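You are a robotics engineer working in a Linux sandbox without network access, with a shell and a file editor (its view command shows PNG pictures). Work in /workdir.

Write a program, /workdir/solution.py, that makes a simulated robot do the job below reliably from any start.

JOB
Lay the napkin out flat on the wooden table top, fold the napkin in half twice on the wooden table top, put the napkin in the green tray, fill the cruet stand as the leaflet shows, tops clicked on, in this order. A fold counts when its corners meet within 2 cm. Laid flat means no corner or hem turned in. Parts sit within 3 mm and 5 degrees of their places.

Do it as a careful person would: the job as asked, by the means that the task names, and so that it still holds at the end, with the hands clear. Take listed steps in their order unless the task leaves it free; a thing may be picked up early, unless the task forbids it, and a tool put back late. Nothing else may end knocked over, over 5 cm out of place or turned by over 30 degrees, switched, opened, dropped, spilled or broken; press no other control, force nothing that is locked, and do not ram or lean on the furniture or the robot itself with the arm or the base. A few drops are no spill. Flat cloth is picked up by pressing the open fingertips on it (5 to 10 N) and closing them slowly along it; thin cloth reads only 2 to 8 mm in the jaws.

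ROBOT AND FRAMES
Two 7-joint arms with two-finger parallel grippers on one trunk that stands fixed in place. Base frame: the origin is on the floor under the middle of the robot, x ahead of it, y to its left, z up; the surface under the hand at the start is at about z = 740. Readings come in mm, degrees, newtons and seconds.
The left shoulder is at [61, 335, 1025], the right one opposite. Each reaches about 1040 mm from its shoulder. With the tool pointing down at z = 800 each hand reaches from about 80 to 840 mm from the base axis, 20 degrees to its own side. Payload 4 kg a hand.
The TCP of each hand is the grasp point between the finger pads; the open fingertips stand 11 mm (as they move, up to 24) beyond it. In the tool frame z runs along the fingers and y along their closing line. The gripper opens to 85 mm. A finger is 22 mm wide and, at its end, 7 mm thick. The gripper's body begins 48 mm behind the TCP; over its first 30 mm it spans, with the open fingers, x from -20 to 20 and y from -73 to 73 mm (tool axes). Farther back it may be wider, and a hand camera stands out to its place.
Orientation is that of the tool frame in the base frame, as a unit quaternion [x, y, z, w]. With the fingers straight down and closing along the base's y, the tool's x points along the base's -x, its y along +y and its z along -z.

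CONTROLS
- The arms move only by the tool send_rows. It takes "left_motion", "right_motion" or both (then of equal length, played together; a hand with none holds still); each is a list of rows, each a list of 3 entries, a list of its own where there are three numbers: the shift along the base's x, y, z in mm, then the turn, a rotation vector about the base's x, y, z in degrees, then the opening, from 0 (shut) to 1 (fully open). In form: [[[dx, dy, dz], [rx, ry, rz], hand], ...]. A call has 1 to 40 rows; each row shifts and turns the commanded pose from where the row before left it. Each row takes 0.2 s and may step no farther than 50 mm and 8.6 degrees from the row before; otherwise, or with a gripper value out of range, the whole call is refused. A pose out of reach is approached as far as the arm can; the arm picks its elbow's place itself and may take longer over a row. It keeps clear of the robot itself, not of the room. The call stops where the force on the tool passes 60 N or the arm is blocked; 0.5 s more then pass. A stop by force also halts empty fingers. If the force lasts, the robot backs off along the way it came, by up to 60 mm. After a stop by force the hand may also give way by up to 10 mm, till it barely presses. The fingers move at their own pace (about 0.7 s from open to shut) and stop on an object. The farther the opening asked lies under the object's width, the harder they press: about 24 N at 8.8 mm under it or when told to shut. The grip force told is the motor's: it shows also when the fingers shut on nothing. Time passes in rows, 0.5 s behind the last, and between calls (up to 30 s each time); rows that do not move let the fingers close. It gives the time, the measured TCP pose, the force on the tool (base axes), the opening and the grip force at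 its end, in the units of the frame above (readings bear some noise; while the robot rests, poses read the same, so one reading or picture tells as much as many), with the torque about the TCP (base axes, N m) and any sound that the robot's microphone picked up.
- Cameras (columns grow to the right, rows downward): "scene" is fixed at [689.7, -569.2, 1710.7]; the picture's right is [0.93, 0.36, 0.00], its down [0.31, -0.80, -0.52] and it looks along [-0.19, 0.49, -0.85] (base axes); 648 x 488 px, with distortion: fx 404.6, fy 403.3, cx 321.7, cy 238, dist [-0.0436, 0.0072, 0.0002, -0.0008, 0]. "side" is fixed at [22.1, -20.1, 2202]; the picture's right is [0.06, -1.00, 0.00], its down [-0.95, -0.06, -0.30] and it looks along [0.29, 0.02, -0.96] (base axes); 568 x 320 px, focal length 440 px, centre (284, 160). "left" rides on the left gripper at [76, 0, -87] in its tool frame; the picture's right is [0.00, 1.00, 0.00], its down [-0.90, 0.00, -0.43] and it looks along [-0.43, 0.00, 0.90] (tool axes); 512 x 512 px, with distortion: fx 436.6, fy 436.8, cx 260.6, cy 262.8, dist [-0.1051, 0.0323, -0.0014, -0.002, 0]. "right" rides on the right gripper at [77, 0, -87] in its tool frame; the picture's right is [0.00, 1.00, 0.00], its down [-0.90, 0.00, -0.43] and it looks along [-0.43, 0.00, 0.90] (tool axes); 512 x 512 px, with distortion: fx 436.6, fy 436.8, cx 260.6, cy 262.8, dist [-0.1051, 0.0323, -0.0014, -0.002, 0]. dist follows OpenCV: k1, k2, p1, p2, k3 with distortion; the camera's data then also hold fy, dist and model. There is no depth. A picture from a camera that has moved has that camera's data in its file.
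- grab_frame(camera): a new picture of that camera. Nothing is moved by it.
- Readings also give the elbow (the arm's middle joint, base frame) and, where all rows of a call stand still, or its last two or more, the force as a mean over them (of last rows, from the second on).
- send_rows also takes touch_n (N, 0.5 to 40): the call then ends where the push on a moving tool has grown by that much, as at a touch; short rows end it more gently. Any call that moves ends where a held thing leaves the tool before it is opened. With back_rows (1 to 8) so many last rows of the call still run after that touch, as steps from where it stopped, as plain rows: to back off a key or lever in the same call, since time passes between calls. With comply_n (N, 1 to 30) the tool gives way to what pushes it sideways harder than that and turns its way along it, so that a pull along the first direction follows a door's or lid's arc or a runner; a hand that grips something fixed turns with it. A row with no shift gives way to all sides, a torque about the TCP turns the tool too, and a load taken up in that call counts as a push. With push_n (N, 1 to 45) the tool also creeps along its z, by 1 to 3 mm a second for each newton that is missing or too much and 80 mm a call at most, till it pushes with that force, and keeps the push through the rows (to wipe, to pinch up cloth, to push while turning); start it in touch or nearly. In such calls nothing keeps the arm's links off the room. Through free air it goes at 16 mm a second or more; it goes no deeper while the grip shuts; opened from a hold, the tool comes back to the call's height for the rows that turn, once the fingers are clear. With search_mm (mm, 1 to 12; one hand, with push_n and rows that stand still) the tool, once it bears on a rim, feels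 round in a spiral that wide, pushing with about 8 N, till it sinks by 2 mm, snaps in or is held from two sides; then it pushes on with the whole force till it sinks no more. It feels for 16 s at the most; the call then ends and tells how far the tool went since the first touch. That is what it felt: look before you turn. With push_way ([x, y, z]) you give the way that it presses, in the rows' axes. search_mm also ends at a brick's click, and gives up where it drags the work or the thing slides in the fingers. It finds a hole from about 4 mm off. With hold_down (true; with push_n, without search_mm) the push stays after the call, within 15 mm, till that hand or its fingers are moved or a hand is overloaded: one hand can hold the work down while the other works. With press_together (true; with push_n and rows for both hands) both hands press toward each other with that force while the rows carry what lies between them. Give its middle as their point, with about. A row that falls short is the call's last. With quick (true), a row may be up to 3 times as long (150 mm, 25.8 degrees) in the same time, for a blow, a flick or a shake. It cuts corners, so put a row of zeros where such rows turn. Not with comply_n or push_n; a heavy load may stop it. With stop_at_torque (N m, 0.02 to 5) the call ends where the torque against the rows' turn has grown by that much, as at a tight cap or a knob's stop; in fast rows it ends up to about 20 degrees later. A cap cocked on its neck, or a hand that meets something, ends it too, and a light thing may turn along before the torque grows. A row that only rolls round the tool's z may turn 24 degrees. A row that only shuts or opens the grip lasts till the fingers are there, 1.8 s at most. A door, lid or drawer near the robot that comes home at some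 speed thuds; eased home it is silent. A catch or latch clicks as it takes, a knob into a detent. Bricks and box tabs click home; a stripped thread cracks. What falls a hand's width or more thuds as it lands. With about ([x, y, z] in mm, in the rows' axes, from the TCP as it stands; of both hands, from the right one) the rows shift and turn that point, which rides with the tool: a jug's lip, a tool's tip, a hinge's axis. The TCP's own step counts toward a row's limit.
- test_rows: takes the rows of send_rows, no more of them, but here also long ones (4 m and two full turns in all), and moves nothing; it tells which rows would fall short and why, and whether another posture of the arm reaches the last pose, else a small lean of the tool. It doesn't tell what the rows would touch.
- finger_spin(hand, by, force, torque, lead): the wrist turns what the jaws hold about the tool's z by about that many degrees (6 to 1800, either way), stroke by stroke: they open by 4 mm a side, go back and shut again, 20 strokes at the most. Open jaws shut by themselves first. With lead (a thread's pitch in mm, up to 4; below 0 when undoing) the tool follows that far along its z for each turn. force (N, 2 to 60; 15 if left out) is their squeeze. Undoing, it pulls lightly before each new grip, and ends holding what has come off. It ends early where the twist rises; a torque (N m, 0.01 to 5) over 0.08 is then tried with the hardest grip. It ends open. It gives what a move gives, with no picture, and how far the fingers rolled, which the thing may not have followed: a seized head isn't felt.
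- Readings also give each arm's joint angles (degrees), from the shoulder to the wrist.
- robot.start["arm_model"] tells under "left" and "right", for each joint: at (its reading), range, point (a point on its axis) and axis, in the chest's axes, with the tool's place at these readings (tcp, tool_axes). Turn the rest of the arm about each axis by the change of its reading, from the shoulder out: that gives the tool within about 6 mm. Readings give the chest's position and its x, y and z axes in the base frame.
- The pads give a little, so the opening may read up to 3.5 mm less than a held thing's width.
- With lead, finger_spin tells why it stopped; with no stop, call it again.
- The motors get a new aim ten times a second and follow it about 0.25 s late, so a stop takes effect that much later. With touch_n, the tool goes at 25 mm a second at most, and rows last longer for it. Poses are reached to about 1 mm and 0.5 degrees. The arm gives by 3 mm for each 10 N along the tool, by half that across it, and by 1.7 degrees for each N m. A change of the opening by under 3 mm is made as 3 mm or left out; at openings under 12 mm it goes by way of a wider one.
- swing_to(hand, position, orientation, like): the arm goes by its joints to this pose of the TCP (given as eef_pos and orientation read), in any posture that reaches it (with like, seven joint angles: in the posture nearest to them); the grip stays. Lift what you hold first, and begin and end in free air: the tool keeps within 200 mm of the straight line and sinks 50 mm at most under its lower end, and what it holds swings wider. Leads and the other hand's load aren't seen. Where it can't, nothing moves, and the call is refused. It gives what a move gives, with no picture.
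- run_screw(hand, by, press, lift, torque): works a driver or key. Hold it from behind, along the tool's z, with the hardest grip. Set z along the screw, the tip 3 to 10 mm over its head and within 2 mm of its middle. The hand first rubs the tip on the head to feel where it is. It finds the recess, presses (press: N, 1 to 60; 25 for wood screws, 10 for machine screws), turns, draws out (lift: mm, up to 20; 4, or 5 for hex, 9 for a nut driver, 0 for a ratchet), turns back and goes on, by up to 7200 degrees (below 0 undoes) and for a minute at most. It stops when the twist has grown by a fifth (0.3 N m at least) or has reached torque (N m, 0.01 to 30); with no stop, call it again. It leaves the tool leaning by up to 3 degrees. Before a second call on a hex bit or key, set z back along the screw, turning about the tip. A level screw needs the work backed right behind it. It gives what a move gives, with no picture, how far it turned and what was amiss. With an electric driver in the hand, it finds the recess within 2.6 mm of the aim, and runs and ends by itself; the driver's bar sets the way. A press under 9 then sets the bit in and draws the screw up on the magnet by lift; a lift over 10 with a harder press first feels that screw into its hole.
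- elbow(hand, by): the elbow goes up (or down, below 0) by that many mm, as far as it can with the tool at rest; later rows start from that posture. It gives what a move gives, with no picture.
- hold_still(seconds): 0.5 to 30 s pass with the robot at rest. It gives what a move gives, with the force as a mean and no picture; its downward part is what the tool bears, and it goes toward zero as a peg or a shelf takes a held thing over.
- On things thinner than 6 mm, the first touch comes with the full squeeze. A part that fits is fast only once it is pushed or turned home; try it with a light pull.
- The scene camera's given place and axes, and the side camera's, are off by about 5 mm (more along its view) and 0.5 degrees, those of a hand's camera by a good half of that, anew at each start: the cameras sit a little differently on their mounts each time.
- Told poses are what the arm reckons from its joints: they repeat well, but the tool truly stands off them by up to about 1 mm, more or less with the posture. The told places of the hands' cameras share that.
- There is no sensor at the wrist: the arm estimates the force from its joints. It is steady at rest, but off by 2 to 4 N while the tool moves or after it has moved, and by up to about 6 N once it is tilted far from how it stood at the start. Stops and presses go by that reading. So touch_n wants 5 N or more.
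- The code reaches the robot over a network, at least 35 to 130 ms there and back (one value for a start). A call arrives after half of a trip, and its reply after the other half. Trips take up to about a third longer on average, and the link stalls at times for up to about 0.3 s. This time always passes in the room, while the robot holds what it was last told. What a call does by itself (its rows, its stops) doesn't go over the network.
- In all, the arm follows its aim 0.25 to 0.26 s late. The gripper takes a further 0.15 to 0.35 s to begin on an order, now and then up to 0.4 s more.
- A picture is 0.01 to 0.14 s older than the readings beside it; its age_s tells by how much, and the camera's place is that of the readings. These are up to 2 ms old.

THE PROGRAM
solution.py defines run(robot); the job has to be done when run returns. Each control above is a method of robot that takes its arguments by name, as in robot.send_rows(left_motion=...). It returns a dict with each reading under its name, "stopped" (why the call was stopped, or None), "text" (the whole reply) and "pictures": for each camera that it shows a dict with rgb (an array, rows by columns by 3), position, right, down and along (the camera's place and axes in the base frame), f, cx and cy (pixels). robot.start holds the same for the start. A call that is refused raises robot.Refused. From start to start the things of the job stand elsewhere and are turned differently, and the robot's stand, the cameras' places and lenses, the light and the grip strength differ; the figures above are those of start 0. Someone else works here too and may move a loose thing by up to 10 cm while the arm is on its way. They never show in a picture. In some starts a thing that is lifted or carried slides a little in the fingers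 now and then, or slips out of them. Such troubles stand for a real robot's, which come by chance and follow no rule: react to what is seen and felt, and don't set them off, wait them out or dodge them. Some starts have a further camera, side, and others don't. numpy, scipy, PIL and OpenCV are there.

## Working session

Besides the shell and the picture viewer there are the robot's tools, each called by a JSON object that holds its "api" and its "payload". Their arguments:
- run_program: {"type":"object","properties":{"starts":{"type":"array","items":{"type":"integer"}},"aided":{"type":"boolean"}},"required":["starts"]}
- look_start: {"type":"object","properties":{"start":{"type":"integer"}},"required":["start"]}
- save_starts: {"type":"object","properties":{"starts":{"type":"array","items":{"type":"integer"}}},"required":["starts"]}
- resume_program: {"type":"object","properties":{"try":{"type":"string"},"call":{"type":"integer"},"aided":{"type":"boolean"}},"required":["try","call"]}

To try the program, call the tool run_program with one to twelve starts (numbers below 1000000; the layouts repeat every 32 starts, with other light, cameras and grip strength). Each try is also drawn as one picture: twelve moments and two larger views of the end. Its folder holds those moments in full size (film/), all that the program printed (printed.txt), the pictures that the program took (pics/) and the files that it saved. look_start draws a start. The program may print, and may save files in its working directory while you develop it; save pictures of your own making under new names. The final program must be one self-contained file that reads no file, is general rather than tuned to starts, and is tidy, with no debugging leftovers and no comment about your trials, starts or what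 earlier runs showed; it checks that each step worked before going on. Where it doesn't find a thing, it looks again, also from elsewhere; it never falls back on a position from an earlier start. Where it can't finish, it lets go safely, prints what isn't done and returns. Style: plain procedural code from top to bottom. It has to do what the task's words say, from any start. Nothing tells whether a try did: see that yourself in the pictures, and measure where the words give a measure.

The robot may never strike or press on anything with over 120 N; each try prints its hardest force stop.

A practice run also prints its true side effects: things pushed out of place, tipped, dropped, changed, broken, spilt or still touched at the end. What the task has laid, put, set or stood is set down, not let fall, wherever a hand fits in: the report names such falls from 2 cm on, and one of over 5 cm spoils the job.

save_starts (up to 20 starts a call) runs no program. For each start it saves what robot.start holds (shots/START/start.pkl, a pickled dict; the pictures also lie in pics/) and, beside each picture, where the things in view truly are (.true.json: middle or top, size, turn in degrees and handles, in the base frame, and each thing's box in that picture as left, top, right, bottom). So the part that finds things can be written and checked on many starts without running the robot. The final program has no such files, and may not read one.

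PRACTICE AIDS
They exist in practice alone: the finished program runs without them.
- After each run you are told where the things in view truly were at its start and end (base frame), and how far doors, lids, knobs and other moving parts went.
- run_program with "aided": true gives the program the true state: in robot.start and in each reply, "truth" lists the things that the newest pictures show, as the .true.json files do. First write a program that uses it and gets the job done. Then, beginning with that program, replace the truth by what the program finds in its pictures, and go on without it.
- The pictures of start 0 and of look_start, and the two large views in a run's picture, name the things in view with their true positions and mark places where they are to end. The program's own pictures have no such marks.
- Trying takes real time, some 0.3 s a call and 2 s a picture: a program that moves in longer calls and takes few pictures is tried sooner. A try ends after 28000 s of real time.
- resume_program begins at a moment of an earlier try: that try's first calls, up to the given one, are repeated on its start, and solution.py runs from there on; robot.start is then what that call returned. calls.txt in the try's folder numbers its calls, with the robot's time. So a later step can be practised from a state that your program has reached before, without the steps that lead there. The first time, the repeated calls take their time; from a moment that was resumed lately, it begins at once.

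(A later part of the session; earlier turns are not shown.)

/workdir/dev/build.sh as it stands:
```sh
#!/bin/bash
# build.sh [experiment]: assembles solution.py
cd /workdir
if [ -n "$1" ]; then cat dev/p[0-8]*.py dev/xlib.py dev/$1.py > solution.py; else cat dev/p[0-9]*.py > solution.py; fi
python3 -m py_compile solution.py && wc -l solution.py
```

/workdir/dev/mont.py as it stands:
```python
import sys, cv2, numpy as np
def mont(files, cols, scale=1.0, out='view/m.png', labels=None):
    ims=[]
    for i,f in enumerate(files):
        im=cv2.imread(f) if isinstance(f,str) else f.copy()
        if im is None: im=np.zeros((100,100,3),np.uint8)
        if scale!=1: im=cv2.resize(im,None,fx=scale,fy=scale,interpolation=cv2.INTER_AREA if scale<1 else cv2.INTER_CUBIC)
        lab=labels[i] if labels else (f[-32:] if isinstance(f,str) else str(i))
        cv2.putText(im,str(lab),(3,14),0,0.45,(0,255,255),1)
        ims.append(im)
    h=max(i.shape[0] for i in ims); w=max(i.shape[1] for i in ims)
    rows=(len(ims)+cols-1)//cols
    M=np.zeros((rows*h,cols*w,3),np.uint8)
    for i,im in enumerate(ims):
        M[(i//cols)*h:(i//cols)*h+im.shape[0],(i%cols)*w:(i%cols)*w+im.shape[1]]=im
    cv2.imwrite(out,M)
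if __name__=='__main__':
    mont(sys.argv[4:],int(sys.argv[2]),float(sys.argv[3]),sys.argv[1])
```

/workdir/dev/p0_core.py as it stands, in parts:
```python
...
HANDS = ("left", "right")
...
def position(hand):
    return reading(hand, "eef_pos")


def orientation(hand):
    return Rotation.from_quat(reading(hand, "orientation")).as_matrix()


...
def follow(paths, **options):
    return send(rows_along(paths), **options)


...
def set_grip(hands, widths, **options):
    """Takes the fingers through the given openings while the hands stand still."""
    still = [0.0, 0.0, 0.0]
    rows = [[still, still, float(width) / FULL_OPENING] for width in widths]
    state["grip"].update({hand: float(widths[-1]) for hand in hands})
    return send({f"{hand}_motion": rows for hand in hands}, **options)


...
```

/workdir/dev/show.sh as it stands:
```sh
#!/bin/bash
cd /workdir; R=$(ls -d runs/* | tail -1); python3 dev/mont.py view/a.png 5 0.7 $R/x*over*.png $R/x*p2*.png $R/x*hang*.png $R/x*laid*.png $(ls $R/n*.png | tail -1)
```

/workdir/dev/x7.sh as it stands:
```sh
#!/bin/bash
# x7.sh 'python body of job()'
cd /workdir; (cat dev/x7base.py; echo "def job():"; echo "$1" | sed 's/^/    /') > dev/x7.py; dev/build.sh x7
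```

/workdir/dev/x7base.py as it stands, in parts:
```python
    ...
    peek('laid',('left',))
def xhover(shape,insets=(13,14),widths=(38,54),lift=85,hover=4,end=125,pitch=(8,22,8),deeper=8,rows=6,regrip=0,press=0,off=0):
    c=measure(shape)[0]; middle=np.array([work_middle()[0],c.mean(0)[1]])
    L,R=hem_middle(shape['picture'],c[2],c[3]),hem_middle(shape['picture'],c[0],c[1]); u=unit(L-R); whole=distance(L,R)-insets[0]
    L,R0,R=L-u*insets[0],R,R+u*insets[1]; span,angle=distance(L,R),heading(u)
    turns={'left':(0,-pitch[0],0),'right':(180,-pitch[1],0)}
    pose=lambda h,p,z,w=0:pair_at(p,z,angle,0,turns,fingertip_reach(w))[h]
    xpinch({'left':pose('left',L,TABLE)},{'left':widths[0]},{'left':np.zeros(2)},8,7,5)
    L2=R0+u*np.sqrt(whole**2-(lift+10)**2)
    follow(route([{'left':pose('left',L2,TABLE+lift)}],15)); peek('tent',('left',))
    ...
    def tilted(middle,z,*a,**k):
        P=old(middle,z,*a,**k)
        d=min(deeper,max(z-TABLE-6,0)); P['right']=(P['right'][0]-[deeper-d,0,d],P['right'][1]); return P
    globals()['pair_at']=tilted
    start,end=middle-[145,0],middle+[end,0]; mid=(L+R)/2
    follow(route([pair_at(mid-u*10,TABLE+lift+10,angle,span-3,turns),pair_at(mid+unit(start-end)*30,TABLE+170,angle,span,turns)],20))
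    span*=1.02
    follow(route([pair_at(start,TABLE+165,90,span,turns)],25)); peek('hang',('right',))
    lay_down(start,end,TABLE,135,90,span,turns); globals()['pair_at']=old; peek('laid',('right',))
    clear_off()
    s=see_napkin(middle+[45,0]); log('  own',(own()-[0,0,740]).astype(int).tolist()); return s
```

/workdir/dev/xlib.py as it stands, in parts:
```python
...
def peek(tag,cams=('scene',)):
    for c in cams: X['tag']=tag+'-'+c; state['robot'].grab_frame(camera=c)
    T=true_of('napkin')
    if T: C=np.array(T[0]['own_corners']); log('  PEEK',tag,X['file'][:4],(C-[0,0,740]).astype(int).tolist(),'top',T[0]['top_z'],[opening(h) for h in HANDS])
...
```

{"api": "resume_program", "payload": {"try": "025_start66", "call": 197, "aided": true}}

```text
start 66: the program ran to its end; ended at 361 s after 31 calls; force stops 0; side effects: none; picture: runs/035_start66/film.png
truly, at the start (base frame, mm): napkin middle [413.0, -123.0, 754.0], its own corners [[389.0, -79.0, 741.0], [451.0, -65.0, 788.0], [554.0, -161.0, 741.0], [339.0, -196.0, 741.0]], 35% lying open; wooden table top top [585.0, -285.0, 740.0], turned -90.0 degrees; napkin tray top [331.0, 219.0, 745.0], turned -90.0 degrees; cruet stand middle [308.0, -381.0, 761.0], turned 28.0 degrees; oil cruet middle [475.0, -260.0, 794.0], turned 125.0 degrees; vinegar cruet middle [566.0, -471.0, 802.0], turned -141.0 degrees; cheese shaker middle [482.0, -365.0, 784.0], turned 81.0 degrees; chili shaker middle [475.0, -497.0, 784.0], turned 147.0 degrees; pourer middle [262.0, -571.0, 753.0], turned -100.0 degrees; pourer middle [379.0, -608.0, 753.0], turned 142.0 degrees; shaker top middle [454.0, -619.0, 748.0], turned 133.0 degrees; shaker top middle [585.0, -613.0, 748.0], turned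 -24.0 degrees; white serving board middle [425.0, -425.0, 744.0], turned -90.0 degrees; green tray middle [331.0, 219.0, 751.0], turned -90.0 degrees; cruet leaflet middle [756.0, -263.0, 873.0], turned -93.0 degrees
truly, at the end (base frame, mm): napkin middle [523.0, -44.0, 744.0], its own corners [[442.0, -111.0, 741.0], [446.0, -115.0, 746.0], [464.0, -125.0, 741.0], [449.0, -113.0, 743.0]], 26% lying open; wooden table top top [585.0, -285.0, 740.0], turned -90.0 degrees; napkin tray top [331.0, 219.0, 745.0], turned -90.0 degrees; cruet stand middle [306.0, -715.0, 753.0], turned 27.0 degrees; oil cruet middle [562.0, -389.0, 802.0], turned 125.0 degrees; vinegar cruet middle [566.0, -471.0, 802.0], turned -141.0 degrees; cheese shaker middle [475.0, -388.0, 784.0], turned 81.0 degrees; chili shaker middle [475.0, -497.0, 784.0], turned 147.0 degrees; pourer middle [262.0, -571.0, 753.0], turned -100.0 degrees; pourer middle [379.0, -608.0, 753.0], turned 142.0 degrees; shaker top middle [454.0, -619.0, 748.0], turned 133.0 degrees; shaker top middle [585.0, -613.0, 748.0], turned -24.0 degrees; white serving board middle [425.0, -425.0, 744.0], turned -90.0 degrees; cruet leaflet middle [756.0, -263.0, 873.0], turned -93.0 degrees
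  SEE n001.png 0.5 gaps 6,8 st7 sides [316. 156. 317. 155.] z [1. 1. 6. 1.] top 755.0 mid [462. -41.]
  xpinch l yaw 90 lean 8 o2.5
  PEEK tent x002 [[327, -77, 1], [331, -82, 1], [601, -90, 4], [595, -91, 1]] top 839.0 [2.5, 84.8]
  gap 69.2930864733568
  PEEK over x003 [[327, -78, 1], [331, -82, 1], [599, -91, 3], [592, -92, 1]] top 838.0 [2.5, 36.4]
  PEEK p2 x004 [[337, -85, 1], [341, -89, 1], [584, -100, 3], [582, -97, 1]] top 839.0 [2.5, 3.6]
  PEEK hang x005 [[309, -112, 27], [300, -112, 36], [356, -119, 37], [339, -110, 26]] top 924.0 [2.5, 3.6]
  laid [317. -41.] [587. -41.] span 127 l o2.8 err 4 r o3.6 err 2
  PEEK laid x006 [[443, -113, 1], [448, -117, 6], [466, -126, 1], [451, -115, 2]] top 781.0 [2.8, 3.6]
  SEE n007.png 0.26 gap 26 st7 sides [159. 154. 159. 158.] z [1. 6. 1. 3.] top 767.0 mid [522. -44.]
  own [[442, -111, 1], [446, -115, 6], [464, -125, 1], [449, -113, 3]]
DONE job t361 real 205
```

```bash
/workdir/dev/show.sh
```

```text
(no output)
```

View /workdir/view/a.png

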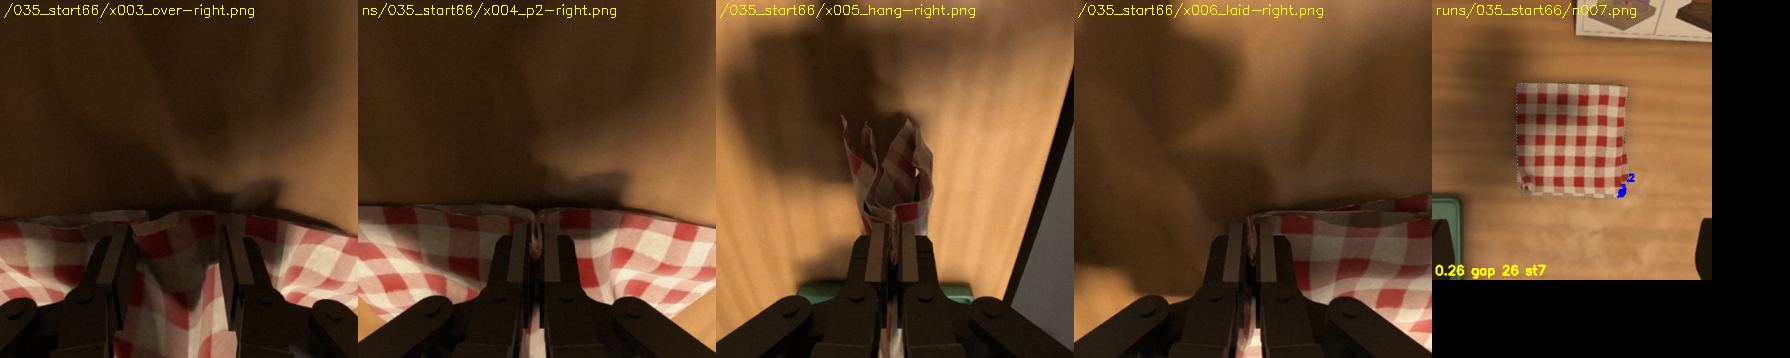

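```bash
cd /workdir && python3 - <<'E'
s=open('dev/x7base.py').read()
s=s.replace("press=0,off=0):","press=0,off=0,drag=0,dragn=4):")
s=s.replace("globals()['pair_at']=old; peek('laid',('right',))\n","""globals()['pair_at']=old; peek('laid',('right',))
    if drag:
        set_grip(HANDS,[0]*4,push_n=dragn); follow({h:[(position(h)+[k*drag/8,0,0],orientation(h)) for k in range(1,9)] for h in HANDS},push_n=dragn); peek('laid2',('right',))
""")
open('dev/x7base.py','w').write(s)
E
dev/x7.sh 's=xhover(see_napkin(work_middle()+[0,60]),widths=(38,36),insets=(13,18),lift=82,hover=5,press=6,off=3,deeper=18,pitch=(8,14,8),rows=5,drag=45,end=85)'
```

```text
1974 solution.py
```

{"api": "resume_program", "payload": {"try": "025_start66", "call": 197, "aided": true}}

```text
start 66: the program ran to its end; ended at 368 s after 34 calls; force stops 0; side effects: none; picture: runs/036_start66/film.png
truly, at the start (base frame, mm): napkin middle [413.0, -123.0, 754.0], its own corners [[389.0, -79.0, 741.0], [451.0, -65.0, 788.0], [554.0, -161.0, 741.0], [339.0, -196.0, 741.0]], 35% lying open; wooden table top top [585.0, -285.0, 740.0], turned -90.0 degrees; napkin tray top [331.0, 219.0, 745.0], turned -90.0 degrees; cruet stand middle [308.0, -381.0, 761.0], turned 28.0 degrees; oil cruet middle [475.0, -260.0, 794.0], turned 125.0 degrees; vinegar cruet middle [566.0, -471.0, 802.0], turned -141.0 degrees; cheese shaker middle [482.0, -365.0, 784.0], turned 81.0 degrees; chili shaker middle [475.0, -497.0, 784.0], turned 147.0 degrees; pourer middle [262.0, -571.0, 753.0], turned -100.0 degrees; pourer middle [379.0, -608.0, 753.0], turned 142.0 degrees; shaker top middle [454.0, -619.0, 748.0], turned 133.0 degrees; shaker top middle [585.0, -613.0, 748.0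], turned -24.0 degrees; white serving board middle [425.0, -425.0, 744.0], turned -90.0 degrees; green tray middle [331.0, 219.0, 751.0], turned -90.0 degrees; cruet leaflet middle [756.0, -263.0, 873.0], turned -93.0 degrees
truly, at the end (base frame, mm): napkin middle [534.0, -44.0, 744.0], its own corners [[462.0, -118.0, 742.0], [468.0, -121.0, 745.0], [473.0, -123.0, 741.0], [466.0, -118.0, 742.0]], 25% lying open; wooden table top top [585.0, -285.0, 740.0], turned -90.0 degrees; napkin tray top [331.0, 219.0, 745.0], turned -90.0 degrees; cruet stand middle [306.0, -715.0, 753.0], turned 27.0 degrees; oil cruet middle [562.0, -389.0, 802.0], turned 125.0 degrees; vinegar cruet middle [566.0, -471.0, 802.0], turned -141.0 degrees; cheese shaker middle [475.0, -388.0, 784.0], turned 81.0 degrees; chili shaker middle [475.0, -497.0, 784.0], turned 147.0 degrees; pourer middle [262.0, -571.0, 753.0], turned -100.0 degrees; pourer middle [379.0, -608.0, 753.0], turned 142.0 degrees; shaker top middle [454.0, -619.0, 748.0], turned 133.0 degrees; shaker top middle [585.0, -613.0, 748.0], turned -24.0 degrees; white serving board middle [425.0, -425.0, 744.0], turned -90.0 degrees; cruet leaflet middle [756.0, -263.0, 873.0], turned -93.0 degrees
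  SEE n001.png 0.5 gaps 6,8 st7 sides [316. 156. 317. 155.] z [1. 1. 6. 1.] top 755.0 mid [462. -41.]
  xpinch l yaw 90 lean 8 o2.5
  PEEK tent x002 [[326, -77, 1], [330, -82, 1], [603, -90, 4], [596, -91, 1]] top 838.0 [2.5, 84.8]
  gap 68.86363759370374
  PEEK over x003 [[327, -77, 1], [331, -82, 1], [600, -91, 4], [594, -91, 1]] top 838.0 [2.5, 36.4]
  PEEK p2 x004 [[348, -91, 1], [354, -96, 2], [584, -101, 4], [581, -98, 1]] top 838.0 [2.5, 3.1]
  PEEK hang x005 [[314, -116, 26], [313, -118, 40], [347, -124, 34], [338, -116, 27]] top 923.0 [2.5, 3.1]
  laid [317. -41.] [547. -41.] span 127 l o2.5 err 5 r o3.1 err 2
  PEEK laid x006 [[420, -122, 4], [432, -125, 5], [431, -126, 1], [421, -121, 3]] top 780.0 [2.5, 3.1]
  PEEK laid2 x007 [[464, -119, 2], [477, -122, 4], [473, -122, 1], [466, -118, 1]] top 777.0 [2.5, 3.1]
  SEE n008.png 0.25 gap 12 st10 sides [153. 153. 158. 156.] z [2. 5. 1. 2.] top 758.0 mid [532. -42.]
  own [[462, -118, 2], [468, -121, 5], [473, -123, 1], [466, -118, 2]]
DONE job t368 real 386
```

```bash
/workdir/dev/show.sh; cd /workdir; grep '^    c' runs/036*/log.txt | tail -2 | cut -c1-170
```

```text
    c24 t351 l[545.5  23.8 776.1] F[-3. -8.  4.] o2.5 r[ 528.6 -105.2  769.7] F[-0.  5.  4.] o3.1 {'push_n': 4}   
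    c25 t353 l[590.9  23.9 770.4] F[-5. -7.  3.] o2.5 r[ 573.5 -104.   769.5] F[-3.  6.  6.] o3.1 {'push_n': 4}   
```

View /workdir/view/a.png

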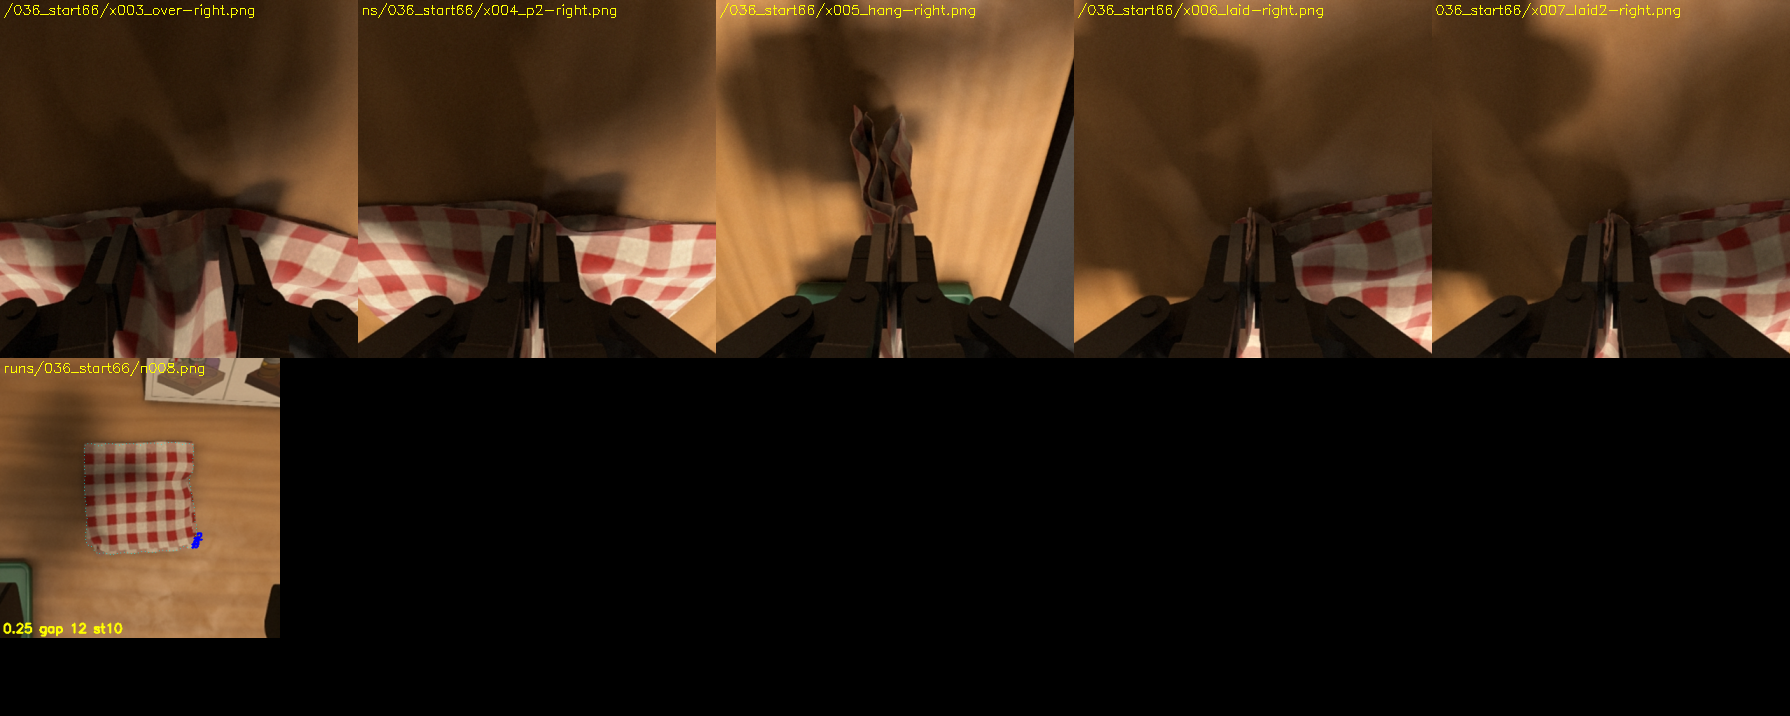

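```bash
cd /workdir; python3 dev/mont.py view/a.png 7 0.7 $(ls runs/024_start64/n*.png | head -21) $(ls runs/024_start66/n*.png | head -7); grep -v '^    c' runs/024_start64/log.txt | grep -E 'spread|fetch|pinch|laid|corners|smooth' | cut -c1-130 | head -60
```

```text
fetch_napkin {} 70 c47 t56
  pinch True 50 l yaw 0 lean 0 o4.5
  laid [620.  85.] [340.  85.] span 0 l o4.5 err 1
spread {} 0 c100 t135
  corners 0.32(11):2/2 0.31(10):0/26 0.31(11):1/50
spread {} 0 c106 t138
  corners 0.32(11):1/51 0.30(10):0/27 0.29(11):2/3
spread {} 0 c112 t143
  corners 0.34(11):1/50 0.30(10):0/25 0.29(11):2/4
fetch_napkin {} c118 t146
  pinch True 50 l yaw 0 lean 0 o4.5
  laid [620.  15.] [340.  15.] span 0 l o4.5 err 1
spread {} 0 c134 t179
  corners 0.55(00):0/22 0.34(11):3/52 0.31(11):2/4 0.29(11):3/62 0.23(11):1/14
spread {} 0 c140 t183
  corners 0.56(00):0/22 0.33(11):3/63 0.29(11):2/4 0.24(11):3/51 0.21(11):1/14
spread {} 0 c146 t187
  corners 0.57(00):0/22 0.28(11):2/4 0.25(01):3/55 0.21(11):1/14 0.12(10):1/25
fetch_napkin {} c152 t191
  pinch True 50 l yaw 0 lean 0 o4.8
  laid [620.  15.] [340.  15.] span 0 l o4.5 err 1
spread {} 0 c168 t221
  corners 0.38(00):2/30 0.25(10):1/63 0.16(00):1/15 0.07(11):3/99 0.07(00):3/81
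spread {} 0 c174 t226
  corners 0.37(00):2/30 0.27(10):1/63 0.16(00):1/16 0.08(11):3/96 0.07(00):3/78
spread {} 0 c180 t230
  corners 0.38(00):0/32 0.25(10):1/62 0.15(00):1/13 0.08(11):3/97 0.07(00):3/80
fetch_napkin {} c186 t233
  pinch True 50 l yaw 0 lean 0 o3.2
  laid [620.  15.] [340.  15.] span 0 l o3.2 err 1
spread {} 0 c199 t259
  corners 0.83(01):3/0 0.39(10):2/21
  pinch True 38 l yaw -122 lean 0 o1.9 r yaw -84 lean 0 o2.4
  laid [663.  15.] [328.  15.] span 199 l o1.9 err 1 r o2.4 err 6
fetch_napkin {} c227 t316
  pinch True 50 l yaw 0 lean 0 o2.4
  laid [620.  15.] [340.  15.] span 0 l o2.4 err 1
spread {} 0 c240 t348
  corners 0.79(00):0/1 0.54(00):0/57 0.35(10):3/49 0.23(01):1/35 0.14(00):2/32
  pinch True 38 l yaw 86 lean 0 o1.9 r yaw 97 lean 0 o1.3
  laid [663.  15.] [328.  15.] span 273 l o1.9 err 1 r o0.0 err 1
spread {} 0 c260 t392
  corners 0.65(00):0/15 0.14(10):2/75 0.09(01):2/69 0.09(11):2/28 0.08(10):1/60
  pinch True 38 l yaw 84 lean 0 o6.1 r yaw 57 lean 0 o1.9
  laid [277.  15.] [612.  15.] span 256 l o2.4 err 2 r o1.9 err 1
spread {} 0 c280 t434
  corners 0.66(01):1/2 0.37(00):3/35 0.29(00):0/105 0.25(10):1/94 0.21(01):0/43
  pinch True 38 l yaw -53 lean 0 o1.9 r yaw -61 lean 0 o1.9
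  laid [663.  15.] [328.  15.] span 244 l o1.9 err 1 r o1.9 err 1
spread {} 0 c302 t479
  corners 0.45(01):1/3 0.39(00):0/131 0.33(10):0/1 0.22(10):1/116 0.21(11):2/62
  pinch True 38 l yaw -66 lean 0 o1.9 r yaw -71 lean 0 o1.9
  laid [277.  15.] [612.  15.] span 206 l o1.9 err 2 r o1.9 err 1
fetch_napkin {} c324 t519
  pinch True 50 l yaw 0 lean 0 o1.9
  laid [620.  15.] [340.  15.] span 0 l o1.9 err 1
spread {} 0 c337 t549
  corners 0.49(00):3/68 0.35(10):2/10 0.30(01):3/111 0.28(10):3/71 0.20(01):0/27
  pinch True 38 l yaw -53 lean 0 o1.3 r yaw 139 lean 0 o1.9
  laid [277.  15.] [612.  15.] span 121 l o1.3 err 408 r o1.9 err 460
```

View /workdir/view/a.png

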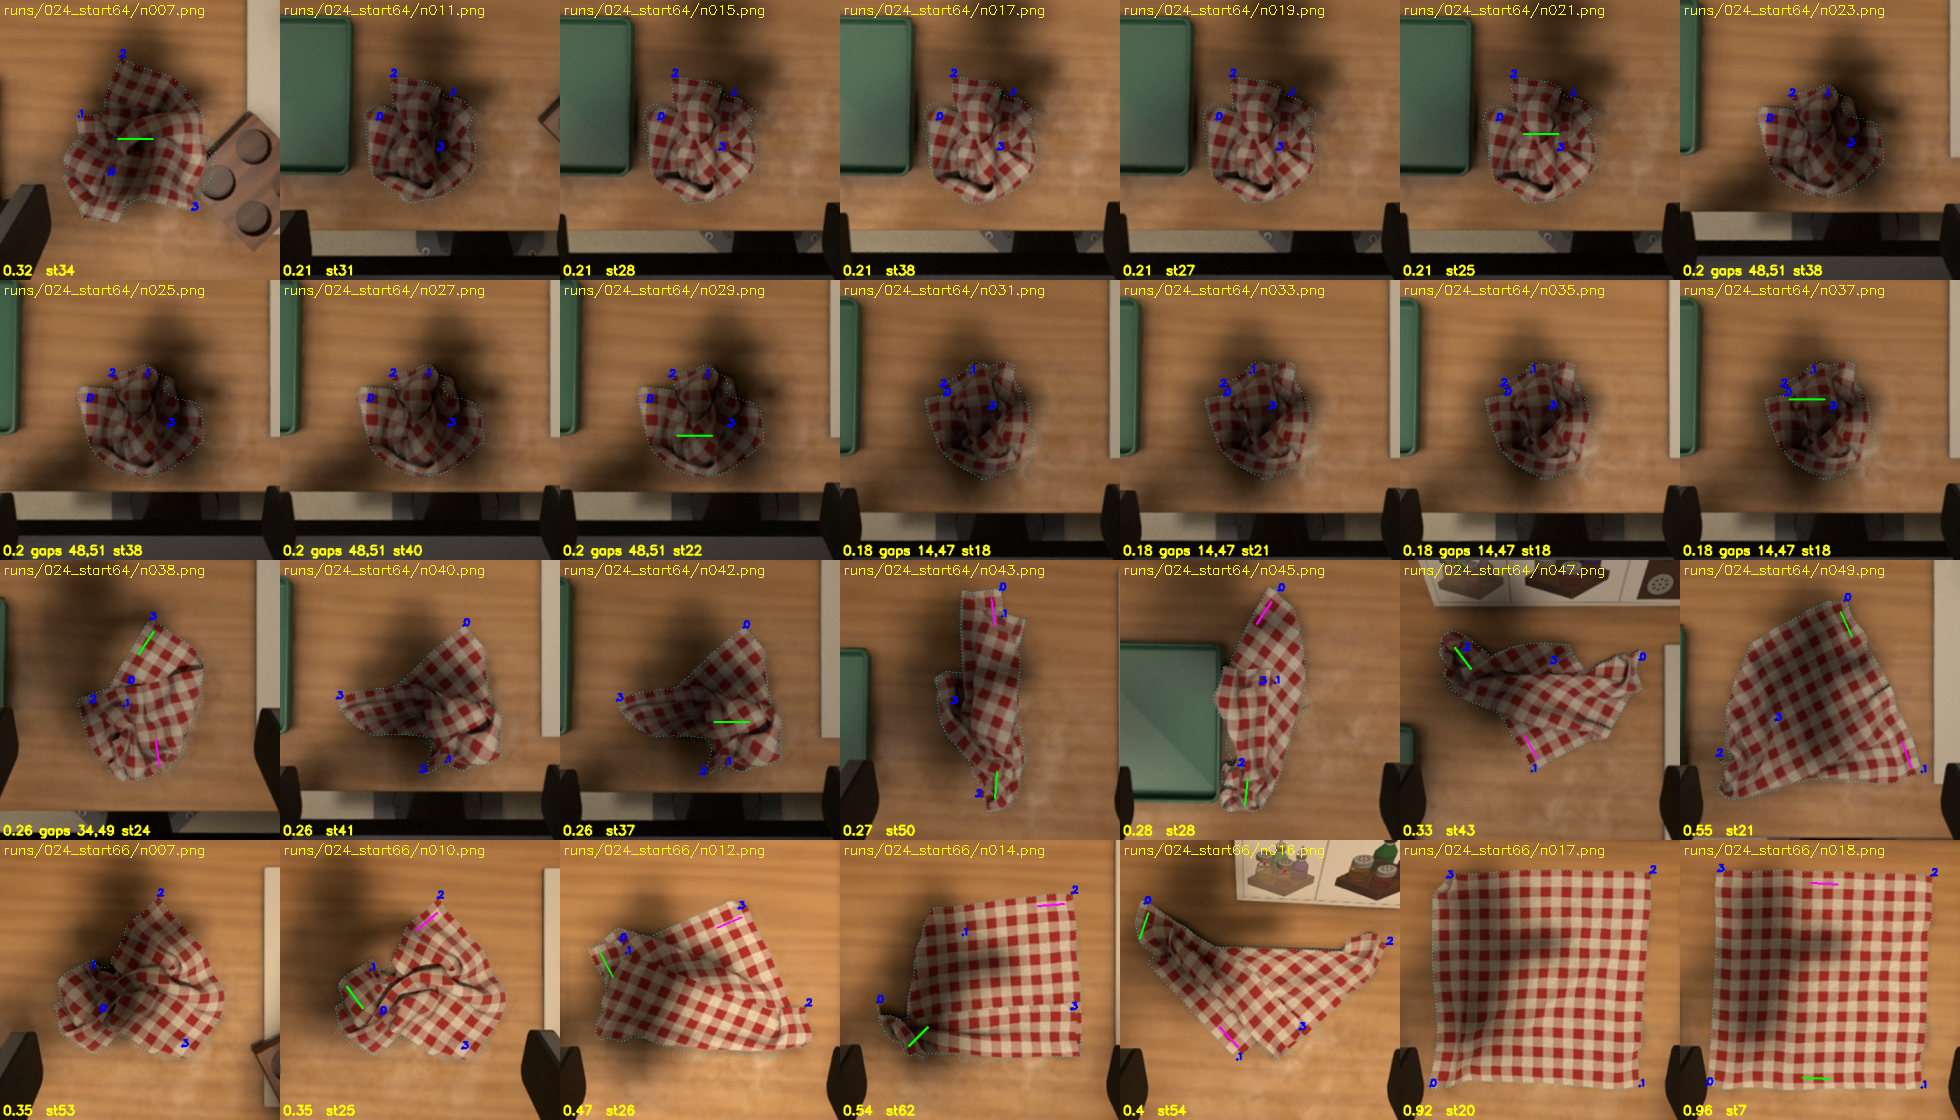

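```bash
cd /workdir && wc -l dev/*.py && cat dev/build.sh
```

```text
    50 dev/base0.py
    13 dev/cam.py
     9 dev/data.py
    27 dev/layout.py
     9 dev/lg.py
    71 dev/mock.py
    45 dev/mock2.py
    18 dev/mont.py
    12 dev/moves.py
   257 dev/p0_core.py
   132 dev/p1_look.py
   154 dev/p2_room.py
   228 dev/p3_find.py
   166 dev/p4_survey.py
   332 dev/p5_parts.py
    87 dev/p6_cloth.py
   412 dev/p7_napkin.py
    14 dev/p8_job.py
    12 dev/t1.py
    12 dev/t2.py
    24 dev/t3.py
    12 dev/t4.py
    10 dev/t5.py
     8 dev/t6.py
    24 dev/t7.py
    13 dev/t8.py
     8 dev/truth.py
    27 dev/v.py
    22 dev/x1.py
    62 dev/x2.py
    96 dev/x3.py
    17 dev/x4.py
     7 dev/x5.py
     8 dev/x6.py
    93 dev/x7.py
    91 dev/x7base.py
    36 dev/xcloth.py
    99 dev/xlib.py
  2717 total
#!/bin/bash
# build.sh [experiment]: assembles solution.py
cd /workdir
if [ -n "$1" ]; then cat dev/p[0-8]*.py dev/xlib.py dev/$1.py > solution.py; else cat dev/p[0-9]*.py > solution.py; fi
python3 -m py_compile solution.py && wc -l solution.py
```

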